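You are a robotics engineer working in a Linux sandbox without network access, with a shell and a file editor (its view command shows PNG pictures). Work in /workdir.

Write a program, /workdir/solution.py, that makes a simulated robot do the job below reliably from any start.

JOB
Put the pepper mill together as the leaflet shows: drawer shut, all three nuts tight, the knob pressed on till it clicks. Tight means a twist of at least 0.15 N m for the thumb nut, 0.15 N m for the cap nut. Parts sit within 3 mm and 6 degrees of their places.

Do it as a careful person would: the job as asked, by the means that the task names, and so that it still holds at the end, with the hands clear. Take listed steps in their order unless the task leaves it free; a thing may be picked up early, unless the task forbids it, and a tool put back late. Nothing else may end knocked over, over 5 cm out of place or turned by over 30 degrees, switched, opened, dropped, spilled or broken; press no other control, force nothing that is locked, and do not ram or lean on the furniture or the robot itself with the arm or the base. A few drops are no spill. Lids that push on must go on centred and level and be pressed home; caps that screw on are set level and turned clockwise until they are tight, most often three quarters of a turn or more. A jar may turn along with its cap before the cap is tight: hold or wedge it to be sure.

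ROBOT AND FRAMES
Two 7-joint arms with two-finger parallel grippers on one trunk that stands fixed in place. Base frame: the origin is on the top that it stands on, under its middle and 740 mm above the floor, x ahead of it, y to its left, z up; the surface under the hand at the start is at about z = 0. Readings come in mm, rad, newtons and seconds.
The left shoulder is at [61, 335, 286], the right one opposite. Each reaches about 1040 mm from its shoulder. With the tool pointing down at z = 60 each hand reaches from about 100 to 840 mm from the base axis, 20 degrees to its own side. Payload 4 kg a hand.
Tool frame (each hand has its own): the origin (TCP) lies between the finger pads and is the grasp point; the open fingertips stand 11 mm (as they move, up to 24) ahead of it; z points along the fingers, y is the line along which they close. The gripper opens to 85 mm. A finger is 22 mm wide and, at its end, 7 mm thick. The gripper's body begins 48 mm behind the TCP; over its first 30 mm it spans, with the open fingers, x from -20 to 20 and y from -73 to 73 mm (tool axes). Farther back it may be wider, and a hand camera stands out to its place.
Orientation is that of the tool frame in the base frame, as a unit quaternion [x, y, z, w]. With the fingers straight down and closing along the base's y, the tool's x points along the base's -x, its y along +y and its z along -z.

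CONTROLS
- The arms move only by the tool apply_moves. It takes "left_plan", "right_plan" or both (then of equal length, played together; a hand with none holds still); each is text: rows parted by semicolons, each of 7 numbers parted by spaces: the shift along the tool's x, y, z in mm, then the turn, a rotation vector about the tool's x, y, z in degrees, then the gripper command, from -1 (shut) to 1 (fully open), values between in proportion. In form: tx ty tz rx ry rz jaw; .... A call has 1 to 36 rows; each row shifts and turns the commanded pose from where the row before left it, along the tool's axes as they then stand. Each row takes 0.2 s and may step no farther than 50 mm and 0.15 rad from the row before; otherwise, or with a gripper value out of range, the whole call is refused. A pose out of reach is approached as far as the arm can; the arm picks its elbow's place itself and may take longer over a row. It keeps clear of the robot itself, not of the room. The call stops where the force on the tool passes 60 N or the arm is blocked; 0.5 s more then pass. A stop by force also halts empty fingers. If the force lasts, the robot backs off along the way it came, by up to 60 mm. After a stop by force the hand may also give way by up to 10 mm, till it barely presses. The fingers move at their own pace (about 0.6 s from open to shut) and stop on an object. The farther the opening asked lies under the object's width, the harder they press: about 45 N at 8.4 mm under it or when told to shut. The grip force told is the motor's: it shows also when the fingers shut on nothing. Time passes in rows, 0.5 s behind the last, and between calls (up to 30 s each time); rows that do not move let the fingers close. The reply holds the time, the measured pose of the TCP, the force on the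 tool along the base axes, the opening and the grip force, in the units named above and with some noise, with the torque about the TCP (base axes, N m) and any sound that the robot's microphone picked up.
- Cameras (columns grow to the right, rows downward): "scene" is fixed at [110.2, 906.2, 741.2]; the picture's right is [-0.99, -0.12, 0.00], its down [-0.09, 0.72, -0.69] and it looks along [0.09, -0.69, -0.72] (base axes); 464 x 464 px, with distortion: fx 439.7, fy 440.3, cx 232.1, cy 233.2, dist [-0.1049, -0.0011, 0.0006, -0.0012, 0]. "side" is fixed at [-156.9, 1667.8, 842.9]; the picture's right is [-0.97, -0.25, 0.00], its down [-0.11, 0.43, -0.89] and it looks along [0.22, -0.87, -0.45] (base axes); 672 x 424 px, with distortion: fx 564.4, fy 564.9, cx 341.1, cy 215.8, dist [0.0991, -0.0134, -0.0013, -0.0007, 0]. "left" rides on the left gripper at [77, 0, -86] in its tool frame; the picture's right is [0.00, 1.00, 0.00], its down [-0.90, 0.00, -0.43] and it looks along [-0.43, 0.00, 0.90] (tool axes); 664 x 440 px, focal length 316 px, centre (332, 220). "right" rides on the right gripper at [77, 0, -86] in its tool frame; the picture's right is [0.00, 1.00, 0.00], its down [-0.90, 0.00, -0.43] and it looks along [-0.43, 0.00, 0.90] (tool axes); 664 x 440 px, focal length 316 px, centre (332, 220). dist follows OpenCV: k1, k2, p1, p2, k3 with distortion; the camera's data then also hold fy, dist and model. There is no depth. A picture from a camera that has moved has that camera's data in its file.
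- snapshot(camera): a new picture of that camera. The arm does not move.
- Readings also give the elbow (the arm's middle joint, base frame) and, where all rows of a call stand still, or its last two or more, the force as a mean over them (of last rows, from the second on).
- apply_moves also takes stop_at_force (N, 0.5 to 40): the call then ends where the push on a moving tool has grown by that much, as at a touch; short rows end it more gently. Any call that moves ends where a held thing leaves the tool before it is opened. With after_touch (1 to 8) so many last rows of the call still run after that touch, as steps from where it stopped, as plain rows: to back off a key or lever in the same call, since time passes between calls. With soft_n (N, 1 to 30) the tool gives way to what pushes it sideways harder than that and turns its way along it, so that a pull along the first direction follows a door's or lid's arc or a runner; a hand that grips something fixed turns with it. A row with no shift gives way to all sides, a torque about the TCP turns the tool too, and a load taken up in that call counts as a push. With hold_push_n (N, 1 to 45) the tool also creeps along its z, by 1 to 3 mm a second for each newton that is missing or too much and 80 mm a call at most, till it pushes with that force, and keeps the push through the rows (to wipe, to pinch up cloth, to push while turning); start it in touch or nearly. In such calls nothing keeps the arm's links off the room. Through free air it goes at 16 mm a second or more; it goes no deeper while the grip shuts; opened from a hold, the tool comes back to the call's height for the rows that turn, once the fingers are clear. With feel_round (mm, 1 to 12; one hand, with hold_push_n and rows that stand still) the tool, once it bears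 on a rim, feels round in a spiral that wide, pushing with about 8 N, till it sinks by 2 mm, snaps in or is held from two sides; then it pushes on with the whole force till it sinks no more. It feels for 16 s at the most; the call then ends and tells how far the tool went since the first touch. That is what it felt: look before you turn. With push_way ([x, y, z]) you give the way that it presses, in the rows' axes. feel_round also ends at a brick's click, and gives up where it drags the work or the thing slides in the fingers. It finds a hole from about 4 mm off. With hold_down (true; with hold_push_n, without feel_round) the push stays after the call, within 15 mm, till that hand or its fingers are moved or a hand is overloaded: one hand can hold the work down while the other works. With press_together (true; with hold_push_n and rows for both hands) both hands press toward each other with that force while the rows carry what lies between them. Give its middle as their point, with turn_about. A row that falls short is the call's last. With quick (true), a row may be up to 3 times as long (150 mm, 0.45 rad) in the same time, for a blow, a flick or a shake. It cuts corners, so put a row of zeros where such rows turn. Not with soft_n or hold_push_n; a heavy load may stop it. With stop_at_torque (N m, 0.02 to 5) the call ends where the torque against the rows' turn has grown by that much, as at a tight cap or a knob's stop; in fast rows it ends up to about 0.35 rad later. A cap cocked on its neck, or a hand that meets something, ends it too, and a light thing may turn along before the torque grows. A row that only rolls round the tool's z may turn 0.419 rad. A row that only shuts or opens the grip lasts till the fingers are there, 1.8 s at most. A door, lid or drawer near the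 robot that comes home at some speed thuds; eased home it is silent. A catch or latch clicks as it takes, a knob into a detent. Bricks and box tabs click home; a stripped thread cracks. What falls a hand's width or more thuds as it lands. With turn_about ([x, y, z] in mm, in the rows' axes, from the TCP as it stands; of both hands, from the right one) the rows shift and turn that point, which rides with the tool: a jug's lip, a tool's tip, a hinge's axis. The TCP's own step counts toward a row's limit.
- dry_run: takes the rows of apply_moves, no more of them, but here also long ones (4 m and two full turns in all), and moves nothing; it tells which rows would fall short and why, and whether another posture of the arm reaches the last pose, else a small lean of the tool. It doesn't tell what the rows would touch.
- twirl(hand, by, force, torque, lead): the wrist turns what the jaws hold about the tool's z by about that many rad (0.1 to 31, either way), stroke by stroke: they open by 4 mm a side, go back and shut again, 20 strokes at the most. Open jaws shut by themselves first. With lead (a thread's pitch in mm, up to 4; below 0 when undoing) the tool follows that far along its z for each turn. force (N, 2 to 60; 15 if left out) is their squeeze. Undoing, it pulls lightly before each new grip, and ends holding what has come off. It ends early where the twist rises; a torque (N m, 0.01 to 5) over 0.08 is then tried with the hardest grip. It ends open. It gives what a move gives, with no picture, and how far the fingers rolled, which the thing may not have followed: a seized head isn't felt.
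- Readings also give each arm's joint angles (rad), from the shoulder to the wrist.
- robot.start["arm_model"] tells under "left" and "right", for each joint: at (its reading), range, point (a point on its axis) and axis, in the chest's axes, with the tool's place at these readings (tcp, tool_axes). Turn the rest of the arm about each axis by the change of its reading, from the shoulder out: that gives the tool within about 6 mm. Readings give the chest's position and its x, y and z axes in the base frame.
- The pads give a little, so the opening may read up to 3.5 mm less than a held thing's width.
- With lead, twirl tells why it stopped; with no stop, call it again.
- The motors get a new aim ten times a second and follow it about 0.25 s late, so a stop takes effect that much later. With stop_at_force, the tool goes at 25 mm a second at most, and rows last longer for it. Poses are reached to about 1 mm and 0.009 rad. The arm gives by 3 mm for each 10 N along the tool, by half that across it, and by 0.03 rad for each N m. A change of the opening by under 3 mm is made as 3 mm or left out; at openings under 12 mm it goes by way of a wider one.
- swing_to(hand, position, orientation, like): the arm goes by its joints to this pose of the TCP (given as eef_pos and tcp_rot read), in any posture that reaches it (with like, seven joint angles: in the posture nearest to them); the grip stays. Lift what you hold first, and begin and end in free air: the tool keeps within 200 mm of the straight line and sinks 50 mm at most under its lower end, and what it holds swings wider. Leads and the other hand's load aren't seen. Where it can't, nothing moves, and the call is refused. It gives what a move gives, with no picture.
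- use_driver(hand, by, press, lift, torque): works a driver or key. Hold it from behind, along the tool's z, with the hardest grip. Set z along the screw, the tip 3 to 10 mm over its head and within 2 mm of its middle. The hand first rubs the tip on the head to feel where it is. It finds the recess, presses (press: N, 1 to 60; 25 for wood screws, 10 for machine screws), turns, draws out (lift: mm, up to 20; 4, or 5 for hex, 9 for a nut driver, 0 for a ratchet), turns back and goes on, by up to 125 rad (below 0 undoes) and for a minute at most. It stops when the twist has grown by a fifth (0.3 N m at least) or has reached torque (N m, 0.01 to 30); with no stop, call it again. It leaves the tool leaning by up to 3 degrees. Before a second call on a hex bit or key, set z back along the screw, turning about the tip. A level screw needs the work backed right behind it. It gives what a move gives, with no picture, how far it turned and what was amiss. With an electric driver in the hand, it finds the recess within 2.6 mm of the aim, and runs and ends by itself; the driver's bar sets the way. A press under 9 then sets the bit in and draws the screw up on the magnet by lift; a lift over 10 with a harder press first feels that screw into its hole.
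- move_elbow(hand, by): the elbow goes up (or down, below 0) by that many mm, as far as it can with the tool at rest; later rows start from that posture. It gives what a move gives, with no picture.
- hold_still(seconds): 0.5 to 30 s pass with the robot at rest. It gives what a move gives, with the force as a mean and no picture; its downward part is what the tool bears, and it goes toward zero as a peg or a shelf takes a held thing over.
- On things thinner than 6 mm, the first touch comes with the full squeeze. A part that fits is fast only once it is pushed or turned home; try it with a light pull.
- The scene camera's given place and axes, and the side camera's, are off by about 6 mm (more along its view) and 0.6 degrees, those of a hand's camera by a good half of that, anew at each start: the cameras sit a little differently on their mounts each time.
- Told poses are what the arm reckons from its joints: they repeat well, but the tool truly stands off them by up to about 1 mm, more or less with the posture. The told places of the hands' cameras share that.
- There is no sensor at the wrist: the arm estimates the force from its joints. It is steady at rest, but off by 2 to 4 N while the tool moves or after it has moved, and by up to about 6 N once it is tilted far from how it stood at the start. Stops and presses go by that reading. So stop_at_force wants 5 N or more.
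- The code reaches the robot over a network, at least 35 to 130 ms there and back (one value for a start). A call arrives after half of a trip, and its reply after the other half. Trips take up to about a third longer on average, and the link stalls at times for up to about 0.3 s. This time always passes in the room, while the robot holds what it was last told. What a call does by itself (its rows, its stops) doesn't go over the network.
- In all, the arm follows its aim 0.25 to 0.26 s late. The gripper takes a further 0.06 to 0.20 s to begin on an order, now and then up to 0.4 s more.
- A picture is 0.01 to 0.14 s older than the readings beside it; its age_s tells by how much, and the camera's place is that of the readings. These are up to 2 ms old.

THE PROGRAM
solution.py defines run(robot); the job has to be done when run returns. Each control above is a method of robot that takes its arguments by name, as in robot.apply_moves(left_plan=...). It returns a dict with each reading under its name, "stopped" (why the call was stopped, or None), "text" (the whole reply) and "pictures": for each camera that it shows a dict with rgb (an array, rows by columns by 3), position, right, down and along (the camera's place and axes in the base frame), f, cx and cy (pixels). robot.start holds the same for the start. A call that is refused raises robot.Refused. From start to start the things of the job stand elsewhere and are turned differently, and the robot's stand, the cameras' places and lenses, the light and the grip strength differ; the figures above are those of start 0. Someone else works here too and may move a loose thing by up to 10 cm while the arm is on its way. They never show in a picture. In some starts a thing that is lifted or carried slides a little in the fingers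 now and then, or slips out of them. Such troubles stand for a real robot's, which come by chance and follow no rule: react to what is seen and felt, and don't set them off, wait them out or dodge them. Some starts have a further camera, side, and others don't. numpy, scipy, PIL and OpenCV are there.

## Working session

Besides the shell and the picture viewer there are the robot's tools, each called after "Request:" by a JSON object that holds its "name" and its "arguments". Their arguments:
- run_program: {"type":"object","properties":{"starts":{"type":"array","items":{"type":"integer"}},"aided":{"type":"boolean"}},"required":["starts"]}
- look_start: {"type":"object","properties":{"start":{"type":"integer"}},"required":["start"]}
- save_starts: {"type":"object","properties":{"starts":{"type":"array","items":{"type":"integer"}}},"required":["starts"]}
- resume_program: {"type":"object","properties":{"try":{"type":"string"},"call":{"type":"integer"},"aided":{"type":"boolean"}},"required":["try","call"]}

Start 0 reads:
time_s: 0.0
left_eef_pos: [414.2, 470.6, 289.0]
left_tcp_rot: [0.001, 1.0, 0.0, 0.001]
left_ft_force: [0.0, 0.0, 0.0]
left_wrist_torque: [0.0, 0.0, 0.0]
left_width: 85.3
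left_grasp_force: 0.0
left_joint angles: [0.129, 0.213, 0.632, 1.714, -0.133, 1.257, -2.606]
left_elbow: [153.1, 325.1, 695.9]
right_eef_pos: [370.9, 62.2, 329.6]
right_tcp_rot: [0.001, 1.0, 0.0, 0.0]
right_ft_force: [0.0, 0.0, 0.0]
right_wrist_torque: [0.0, 0.0, 0.0]
right_width: 85.3
right_grasp_force: 0.0
right_joint angles: [0.902, 0.461, 0.007, 1.185, -0.003, 1.496, 2.244]
right_elbow: [180.1, -187.1, 663.1]
chest position: [0.1, 0.0, 286.0]
chest axes: [[1.0, 0.0, 0.0], [0.0, 1.0, 0.0], [0.0, 0.0, 1.0]]
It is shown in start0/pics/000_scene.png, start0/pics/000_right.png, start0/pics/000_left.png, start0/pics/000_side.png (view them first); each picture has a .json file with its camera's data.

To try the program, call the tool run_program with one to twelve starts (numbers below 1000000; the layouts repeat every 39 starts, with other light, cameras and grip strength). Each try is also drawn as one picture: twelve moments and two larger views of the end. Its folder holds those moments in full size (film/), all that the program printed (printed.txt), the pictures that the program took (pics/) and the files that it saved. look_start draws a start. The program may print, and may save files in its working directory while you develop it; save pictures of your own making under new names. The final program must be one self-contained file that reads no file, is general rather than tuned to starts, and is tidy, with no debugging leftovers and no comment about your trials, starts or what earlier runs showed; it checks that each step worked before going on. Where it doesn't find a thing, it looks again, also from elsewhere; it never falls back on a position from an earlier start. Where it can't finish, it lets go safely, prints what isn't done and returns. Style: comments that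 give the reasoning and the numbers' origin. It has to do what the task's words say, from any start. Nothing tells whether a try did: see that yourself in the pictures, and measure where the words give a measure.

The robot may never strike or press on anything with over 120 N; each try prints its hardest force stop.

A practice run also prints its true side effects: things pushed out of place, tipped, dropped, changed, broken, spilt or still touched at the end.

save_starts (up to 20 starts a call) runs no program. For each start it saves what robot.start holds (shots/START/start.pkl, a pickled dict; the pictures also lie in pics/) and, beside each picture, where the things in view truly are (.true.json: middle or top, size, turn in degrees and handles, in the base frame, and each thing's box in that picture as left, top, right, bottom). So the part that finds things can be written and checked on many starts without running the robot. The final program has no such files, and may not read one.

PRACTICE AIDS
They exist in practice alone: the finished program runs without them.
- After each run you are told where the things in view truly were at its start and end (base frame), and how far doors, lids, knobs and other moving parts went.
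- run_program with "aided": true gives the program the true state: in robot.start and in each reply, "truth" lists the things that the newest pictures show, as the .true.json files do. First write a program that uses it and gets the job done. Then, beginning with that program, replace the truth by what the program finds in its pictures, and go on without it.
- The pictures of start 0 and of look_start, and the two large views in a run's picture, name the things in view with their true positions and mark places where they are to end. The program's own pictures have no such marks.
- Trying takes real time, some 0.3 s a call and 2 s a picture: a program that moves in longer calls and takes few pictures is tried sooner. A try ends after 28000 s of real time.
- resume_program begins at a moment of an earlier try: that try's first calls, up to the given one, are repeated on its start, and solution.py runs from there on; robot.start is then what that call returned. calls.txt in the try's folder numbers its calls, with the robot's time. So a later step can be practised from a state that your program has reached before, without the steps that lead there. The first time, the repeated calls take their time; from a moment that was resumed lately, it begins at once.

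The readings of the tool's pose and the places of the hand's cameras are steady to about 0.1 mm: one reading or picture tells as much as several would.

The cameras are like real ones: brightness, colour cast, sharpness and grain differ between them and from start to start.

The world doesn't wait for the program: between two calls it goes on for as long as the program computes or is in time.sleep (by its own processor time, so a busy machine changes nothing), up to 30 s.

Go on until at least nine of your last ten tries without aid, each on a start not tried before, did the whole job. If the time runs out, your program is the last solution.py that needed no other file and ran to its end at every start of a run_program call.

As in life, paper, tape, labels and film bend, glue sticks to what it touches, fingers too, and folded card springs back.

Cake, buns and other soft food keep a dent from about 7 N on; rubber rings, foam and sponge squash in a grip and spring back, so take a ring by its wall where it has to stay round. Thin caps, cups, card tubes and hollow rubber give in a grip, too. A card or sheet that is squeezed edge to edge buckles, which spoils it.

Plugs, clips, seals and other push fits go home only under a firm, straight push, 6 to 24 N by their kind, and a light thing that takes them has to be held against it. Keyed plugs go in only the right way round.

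```bash
cd /workdir; ls -laR . | head -50; cat start0/pics/*.json; nproc; free -g; python3 -c "import cv2, scipy, numpy; print(cv2.__version__, scipy.__version__, numpy.__version__)"
```

```text
.:
total 16
drwxr-xr-x  4 agent agent 4096 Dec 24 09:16 .
drwxr-xr-x 22 root  root  4096 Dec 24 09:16 ..
drwxr-xr-x  2 agent agent 4096 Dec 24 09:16 pics
drwxr-xr-x  3 agent agent 4096 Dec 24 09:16 start0

./pics:
total 8
drwxr-xr-x 2 agent agent 4096 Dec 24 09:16 .
drwxr-xr-x 4 agent agent 4096 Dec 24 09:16 ..

./start0:
total 12
drwxr-xr-x 3 agent agent 4096 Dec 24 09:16 .
drwxr-xr-x 4 agent agent 4096 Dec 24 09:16 ..
drwxr-xr-x 2 agent agent 4096 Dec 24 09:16 pics

./start0/pics:
total 1508
drwxr-xr-x 2 agent agent   4096 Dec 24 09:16 .
drwxr-xr-x 3 agent agent   4096 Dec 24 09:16 ..
-rw-r--r-- 1 agent agent    193 Jan  1  1970 000_left.json
-rw-r--r-- 1 agent agent 390693 Jan  1  1970 000_left.png
-rw-r--r-- 1 agent agent    192 Jan  1  1970 000_right.json
-rw-r--r-- 1 agent agent 392960 Jan  1  1970 000_right.png
-rw-r--r-- 1 agent agent    274 Jan  1  1970 000_scene.json
-rw-r--r-- 1 agent agent 352378 Jan  1  1970 000_scene.png
-rw-r--r-- 1 agent agent    277 Jan  1  1970 000_side.json
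-rw-r--r-- 1 agent agent 374167 Jan  1  1970 000_side.png
{"position": [336.9, 469.9, 375.0], "right": [0.0029, 1.0, -0.0002], "down": [0.9023, -0.0025, 0.4311], "along": [0.431, -0.0014, -0.9023], "f": 316.4, "cx": 332.0, "cy": 220.0, "age_s": 0.032}{"position": [294.4, 61.8, 415.9], "right": [0.0031, 1.0, 0.0007], "down": [0.9032, -0.0032, 0.4293], "along": [0.4293, -0.0006, -0.9032], "f": 316.4, "cx": 332.0, "cy": 220.0, "age_s": 0.022}{"position": [110.2, 906.2, 741.2], "right": [-0.9924, -0.1228, 0.0], "down": [-0.0886, 0.716, -0.6924], "along": [0.085, -0.6872, -0.7215], "f": 439.7, "cx": 232.1, "cy": 233.2, "fy": 440.3, "dist": [-0.1049, -0.0011, 0.0006, -0.0012, 0], "model": "radial", "age_s": 0.069}{"position": [-156.9, 1667.8, 842.9], "right": [-0.969, -0.2472, 0.0], "down": [-0.1103, 0.4326, -0.8948], "along": [0.2212, -0.8671, -0.4464], "f": 564.4, "cx": 341.1, "cy": 215.8, "fy": 564.9, "dist": [0.0991, -0.0134, -0.0013, -0.0007, 0], "model": "radial", "age_s": 0.077}2
               total        used        free      shared  buff/cache   available
Mem:               3           0           3           0           0           3
Swap:              0           0           0
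4.12.0 1.16.1 2.3.5
```

View /workdir/start0/pics/000_scene.png

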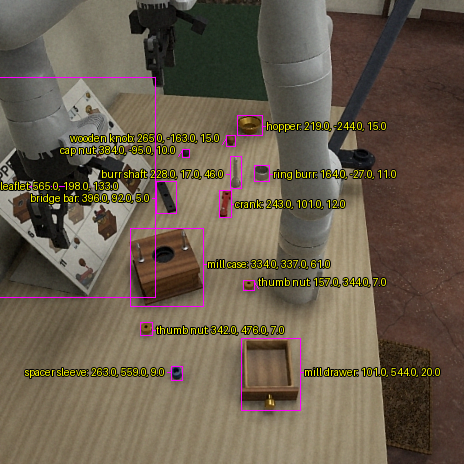

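View /workdir/start0/pics/000_right.png

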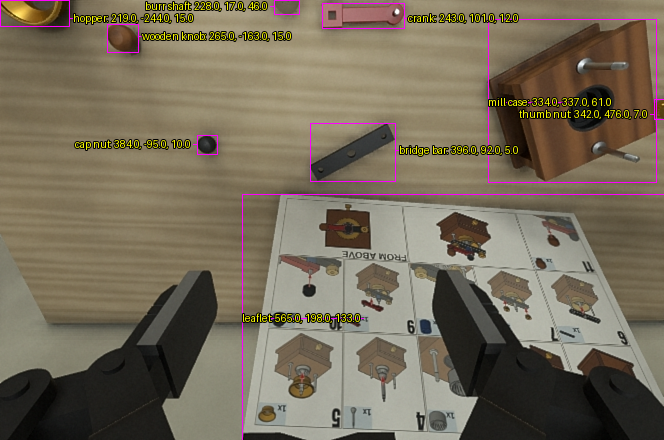

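View /workdir/start0/pics/000_left.png

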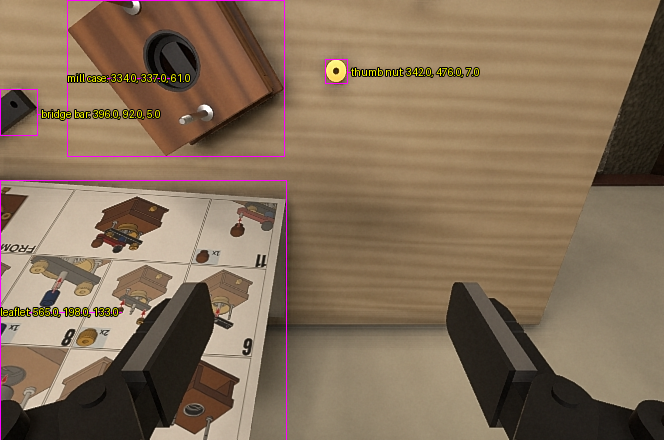

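View /workdir/start0/pics/000_side.png

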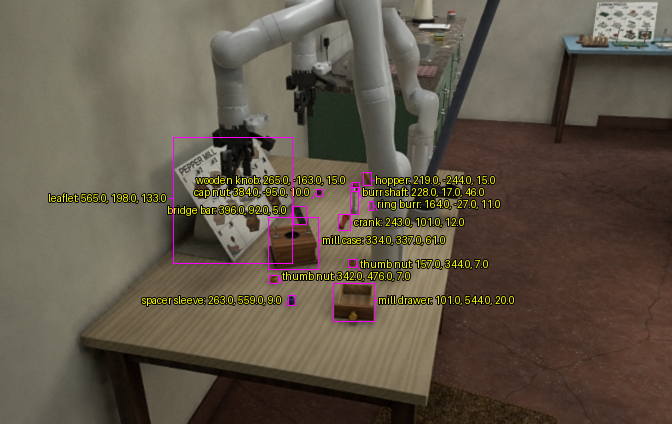

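Request:
{"name": "save_starts", "arguments": {"starts": [0,1,2,3,4,5,6,7,8,9,10,11,12,13,14,15,16,17,18,19]}}

```text
shots/0: start.pkl, pics/000_scene.true.json, pics/000_right.true.json, pics/000_left.true.json, pics/000_side.true.json
shots/1: start.pkl, pics/000_scene.true.json, pics/000_right.true.json, pics/000_left.true.json, pics/000_side.true.json
shots/2: start.pkl, pics/000_scene.true.json, pics/000_right.true.json, pics/000_left.true.json, pics/000_side.true.json
shots/3: start.pkl, pics/000_scene.true.json, pics/000_right.true.json, pics/000_left.true.json, pics/000_side.true.json
shots/4: start.pkl, pics/000_scene.true.json, pics/000_right.true.json, pics/000_left.true.json, pics/000_side.true.json
shots/5: start.pkl, pics/000_scene.true.json, pics/000_right.true.json, pics/000_left.true.json, pics/000_side.true.json
shots/6: start.pkl, pics/000_scene.true.json, pics/000_right.true.json, pics/000_left.true.json, pics/000_side.true.json
shots/7: start.pkl, pics/000_scene.true.json, pics/000_right.true.json, pics/000_left.true.json, pics/000_side.true.json
shots/8: start.pkl, pics/000_scene.true.json, pics/000_right.true.json, pics/000_left.true.json, pics/000_side.true.json
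shots/9: start.pkl, pics/000_scene.true.json, pics/000_right.true.json, pics/000_left.true.json, pics/000_side.true.json
shots/10: start.pkl, pics/000_scene.true.json, pics/000_right.true.json, pics/000_left.true.json, pics/000_side.true.json
shots/11: start.pkl, pics/000_scene.true.json, pics/000_right.true.json, pics/000_left.true.json, pics/000_side.true.json
shots/12: start.pkl, pics/000_scene.true.json, pics/000_right.true.json, pics/000_left.true.json, pics/000_side.true.json
shots/13: start.pkl, pics/000_scene.true.json, pics/000_right.true.json, pics/000_left.true.json, pics/000_side.true.json
shots/14: start.pkl, pics/000_scene.true.json, pics/000_right.true.json, pics/000_left.true.json, pics/000_side.true.json
shots/15: start.pkl, pics/000_scene.true.json, pics/000_right.true.json, pics/000_left.true.json, pics/000_side.true.json
shots/16: start.pkl, pics/000_scene.true.json, pics/000_right.true.json, pics/000_left.true.json, pics/000_side.true.json
shots/17: start.pkl, pics/000_scene.true.json, pics/000_right.true.json, pics/000_left.true.json, pics/000_side.true.json
shots/18: start.pkl, pics/000_scene.true.json, pics/000_right.true.json, pics/000_left.true.json, pics/000_side.true.json
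shots/19: start.pkl, pics/000_scene.true.json, pics/000_right.true.json, pics/000_left.true.json, pics/000_side.true.json
```

```bash
cd /workdir; ls -R shots/0; cat shots/0/pics/*scene.true.json; python3 -c "
import pickle
d=pickle.load(open('shots/0/start.pkl','rb'))
for k,v in d.items():
    if k!='pictures': print(k,v)
for k,v in d['pictures'].items(): print(k,{a:b for a,b in v.items() if a!='rgb'})
"
```

```text
shots/0:
pics
start.pkl

shots/0/pics:
000_left.json
000_left.png
000_left.true.json
000_right.json
000_right.png
000_right.true.json
000_scene.json
000_scene.png
000_scene.true.json
000_side.json
000_side.png
000_side.true.json
{"time_s": 0.0, "things": [{"name": "mill case", "centre": [334.0, 337.0, 61.0], "size": [124.0, 124.0, 121.0], "yaw": 29.0, "tilt": 0, "foot_top_z": [0.0, 121.0], "box": [130, 228, 203, 306]}, {"name": "mill drawer", "centre": [101.0, 544.0, 20.0], "size": [98.0, 124.0, 40.0], "yaw": -172.0, "tilt": 0, "foot_top_z": [0.0, 40.0], "box": [241, 338, 300, 410]}, {"name": "ring burr", "centre": [164.0, -27.0, 11.0], "size": [40.0, 40.0, 22.0], "yaw": -10.0, "tilt": 0, "foot_top_z": [0.0, 22.0], "box": [254, 165, 269, 181]}, {"name": "burr shaft", "centre": [228.0, 17.0, 46.0], "size": [27.0, 27.0, 91.0], "yaw": -129.0, "tilt": 0, "foot_top_z": [0.0, 91.0], "box": [230, 156, 241, 188]}, {"name": "hopper", "centre": [219.0, -244.0, 15.0], "size": [72.0, 72.0, 30.0], "yaw": -151.0, "tilt": 0, "foot_top_z": [0.0, 30.0], "box": [237, 115, 262, 135]}, {"name": "bridge bar", "centre": [396.0, 92.0, 5.0], "size": [114.0, 22.0, 10.0], "yaw": 119.0, "tilt": 0, "foot_top_z": [0.0, 10.0], "box": [156, 181, 176, 213]}, {"name": "spacer sleeve", "centre": [263.0, 559.0, 9.0], "size": [18.0, 18.0, 17.0], "yaw": 147.0, "tilt": 0, "foot_top_z": [0.0, 17.0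], "box": [171, 366, 182, 380]}, {"name": "crank", "centre": [243.0, 101.0, 12.0], "size": [89.0, 22.0, 24.0], "yaw": 91.0, "tilt": 0, "foot_top_z": [0.0, 24.0], "box": [219, 190, 231, 217]}, {"name": "thumb nut", "centre": [342.0, 476.0, 7.0], "size": [22.0, 22.0, 14.0], "yaw": -129.0, "tilt": 0, "foot_top_z": [0.0, 14.0], "box": [140, 322, 152, 335]}, {"name": "thumb nut", "centre": [157.0, 344.0, 7.0], "size": [22.0, 22.0, 14.0], "yaw": -161.0, "tilt": 0, "foot_top_z": [0.0, 14.0], "box": [243, 280, 254, 290]}, {"name": "cap nut", "centre": [384.0, -95.0, 10.0], "size": [22.0, 22.0, 19.0], "yaw": 74.0, "tilt": 0, "foot_top_z": [0.0, 19.0], "box": [182, 149, 189, 157]}, {"name": "wooden knob", "centre": [265.0, -163.0, 15.0], "size": [26.0, 26.0, 30.0], "yaw": -7.0, "tilt": 0, "foot_top_z": [0.0, 30.0], "box": [226, 135, 235, 146]}, {"name": "leaflet", "centre": [565.0, 198.0, 133.0], "size": [420.0, 193.0, 265.0], "yaw": -94.0, "tilt": 0, "foot_top_z": [0.0, 265.0], "box": [-11, 77, 155, 297]}]}stopped None
text time_s: 0.0
left_eef_pos: [414.2, 470.6, 289.0]
left_tcp_rot: [0.001, 1.0, 0.0, 0.001]
left_ft_force: [0.0, 0.0, 0.0]
left_wrist_torque: [0.0, 0.0, 0.0]
left_width: 85.3
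left_grasp_force: 0.0
left_joint angles: [0.129, 0.213, 0.632, 1.714, -0.133, 1.257, -2.606]
left_elbow: [153.1, 325.1, 695.9]
right_eef_pos: [370.9, 62.2, 329.6]
right_tcp_rot: [0.001, 1.0, 0.0, 0.0]
right_ft_force: [0.0, 0.0, 0.0]
right_wrist_torque: [0.0, 0.0, 0.0]
right_width: 85.3
right_grasp_force: 0.0
right_joint angles: [0.902, 0.461, 0.007, 1.185, -0.003, 1.496, 2.244]
right_elbow: [180.1, -187.1, 663.1]
chest position: [0.1, 0.0, 286.0]
chest axes: [[1.0, 0.0, 0.0], [0.0, 1.0, 0.0], [0.0, 0.0, 1.0]]
time_s 0.0
left_eef_pos [414.2, 470.6, 289.0]
left_tcp_rot [0.001, 1.0, 0.0, 0.001]
left_ft_force [0.0, 0.0, 0.0]
left_wrist_torque [0.0, 0.0, 0.0]
left_width 85.3
left_grasp_force 0.0
left_joint angles [0.129, 0.213, 0.632, 1.714, -0.133, 1.257, -2.606]
left_elbow [153.1, 325.1, 695.9]
right_eef_pos [370.9, 62.2, 329.6]
right_tcp_rot [0.001, 1.0, 0.0, 0.0]
right_ft_force [0.0, 0.0, 0.0]
right_wrist_torque [0.0, 0.0, 0.0]
right_width 85.3
right_grasp_force 0.0
right_joint angles [0.902, 0.461, 0.007, 1.185, -0.003, 1.496, 2.244]
right_elbow [180.1, -187.1, 663.1]
chest position [0.1, 0.0, 286.0]
chest axes [[1.0, 0.0, 0.0], [0.0, 1.0, 0.0], [0.0, 0.0, 1.0]]
arm_model {'left': {'at': [0.12915, 0.21363, 0.63198, 1.71374, -0.13317, 1.25646, -2.60665], 'range': [[-3.05433, 3.05433], [-2.19911, 2.19911], [-3.05433, 3.05433], [0.03491, 2.53073], [-3.05433, 3.05433], [-2.04204, 2.04204], [-3.05433, 3.05433]], 'point': [[60.0, 330.0, -128.3], [60.7, 335.3, 0.0], [105.7, 335.9, 205.6], [153.0, 324.6, 410.4], [326.7, 419.8, 345.3], [413.6, 470.8, 312.7], [413.9, 470.6, 145.2]], 'axis': [[0.0, 0.0, -1.0], [0.1288, 0.9917, 0.0], [0.2102, -0.0273, 0.9773], [-0.4687, 0.8744, 0.1252], [0.8193, 0.4833, -0.3084], [-0.5084, 0.8611, -0.0011], [0.0013, -0.0005, -1.0]], 'slides': [False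, False, False, False, False, False, False], 'tcp': [414.1, 470.5, 3.2], 'tool_axes': [[-1.0, 0.0017, -0.0013], [0.0017, 1.0, -0.0005], [0.0013, -0.0005, -1.0]]}, 'right': {'at': [0.90164, 0.46077, 0.00698, 1.18473, -0.00384, 1.49627, 2.24467], 'range': [[-3.05433, 3.05433], [-2.19911, 2.19911], [-3.05433, 3.05433], [0.03491, 2.53073], [-3.05433, 3.05433], [-2.04204, 2.04204], [-3.05433, 3.05433]], 'point': [[60.0, -330.0, -128.3], [64.2, -333.3, 0.0], [127.2, -263.9, 188.5], [180.3, -186.6, 376.9], [305.3, -20.4, 361.3], [371.2, 62.1, 353.4], [371.0, 62.3, 186.0]], 'axis': [[0.0, 0.0, 1.0], [-0.7843, 0.6203, 0.0], [-0.2758, -0.3488, -0.8957], [-0.7804, 0.6252, -0.0031], [-0.6237, -0.7781, 0.0746], [-0.7803, 0.6255, 0.0007], [0.0007, -0.0003, 1.0]], 'slides': [False, False, False, False, False, False, False], 'tcp': [370.9, 62.4, 43.9], 'tool_axes': [[-1.0, 0.0019, 0.0007], [0.0019, 1.0, 0.0003], [-0.0007, 0.0003, -1.0]]}}
scene {'position': array([110.2, 906.2, 741.2]), 'right': array([-0.9924, -0.1228,  0.    ]), 'down': array([-0.0886,  0.716 , -0.6924]), 'along': array([ 0.085 , -0.6872, -0.7215]), 'f': 439.7, 'cx': 232.1, 'cy': 233.2, 'fy': 440.3, 'dist': array([-0.1049, -0.0011,  0.0006, -0.0012,  0.    ]), 'model': 'radial', 'age_s': 0.069}
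right {'position': array([294.4,  61.8, 415.9]), 'right': array([3.1e-03, 1.0e+00, 7.0e-04]), 'down': array([ 0.9032, -0.0032,  0.4293]), 'along': array([ 4.293e-01, -6.000e-04, -9.032e-01]), 'f': 316.4, 'cx': 332.0, 'cy': 220.0, 'age_s': 0.022}
left {'position': array([336.9, 469.9, 375. ]), 'right': array([ 2.9e-03,  1.0e+00, -2.0e-04]), 'down': array([ 0.9023, -0.0025,  0.4311]), 'along': array([ 0.431 , -0.0014, -0.9023]), 'f': 316.4, 'cx': 332.0, 'cy': 220.0, 'age_s': 0.032}
side {'position': array([-156.9, 1667.8,  842.9]), 'right': array([-0.969 , -0.2472,  0.    ]), 'down': array([-0.1103,  0.4326, -0.8948]), 'along': array([ 0.2212, -0.8671, -0.4464]), 'f': 564.4, 'cx': 341.1, 'cy': 215.8, 'fy': 564.9, 'dist': array([ 0.0991, -0.0134, -0.0013, -0.0007,  0.    ]), 'model': 'radial', 'age_s': 0.077}
```

Request:
{"name": "save_starts", "arguments": {"starts": [20,21,22,23,24,25,26,27,28,29,30,31,32,33,34,35,36,37,38,39]}}

```text
shots/20: start.pkl, pics/000_scene.true.json, pics/000_right.true.json, pics/000_left.true.json, pics/000_side.true.json
shots/21: start.pkl, pics/000_scene.true.json, pics/000_right.true.json, pics/000_left.true.json, pics/000_side.true.json
shots/22: start.pkl, pics/000_scene.true.json, pics/000_right.true.json, pics/000_left.true.json, pics/000_side.true.json
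shots/23: start.pkl, pics/000_scene.true.json, pics/000_right.true.json, pics/000_left.true.json, pics/000_side.true.json
shots/24: start.pkl, pics/000_scene.true.json, pics/000_right.true.json, pics/000_left.true.json, pics/000_side.true.json
shots/25: start.pkl, pics/000_scene.true.json, pics/000_right.true.json, pics/000_left.true.json, pics/000_side.true.json
shots/26: start.pkl, pics/000_scene.true.json, pics/000_right.true.json, pics/000_left.true.json, pics/000_side.true.json
shots/27: start.pkl, pics/000_scene.true.json, pics/000_right.true.json, pics/000_left.true.json, pics/000_side.true.json
shots/28: start.pkl, pics/000_scene.true.json, pics/000_right.true.json, pics/000_left.true.json, pics/000_side.true.json
shots/29: start.pkl, pics/000_scene.true.json, pics/000_right.true.json, pics/000_left.true.json, pics/000_side.true.json
shots/30: start.pkl, pics/000_scene.true.json, pics/000_right.true.json, pics/000_left.true.json, pics/000_side.true.json
shots/31: start.pkl, pics/000_scene.true.json, pics/000_right.true.json, pics/000_left.true.json, pics/000_side.true.json
shots/32: start.pkl, pics/000_scene.true.json, pics/000_right.true.json, pics/000_left.true.json, pics/000_side.true.json
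shots/33: start.pkl, pics/000_scene.true.json, pics/000_right.true.json, pics/000_left.true.json, pics/000_side.true.json
shots/34: start.pkl, pics/000_scene.true.json, pics/000_right.true.json, pics/000_left.true.json, pics/000_side.true.json
shots/35: start.pkl, pics/000_scene.true.json, pics/000_right.true.json, pics/000_left.true.json, pics/000_side.true.json
shots/36: start.pkl, pics/000_scene.true.json, pics/000_right.true.json, pics/000_left.true.json, pics/000_side.true.json
shots/37: start.pkl, pics/000_scene.true.json, pics/000_right.true.json, pics/000_left.true.json, pics/000_side.true.json
shots/38: start.pkl, pics/000_scene.true.json, pics/000_right.true.json, pics/000_left.true.json, pics/000_side.true.json
shots/39: start.pkl, pics/000_scene.true.json, pics/000_right.true.json, pics/000_left.true.json, pics/000_side.true.json
```

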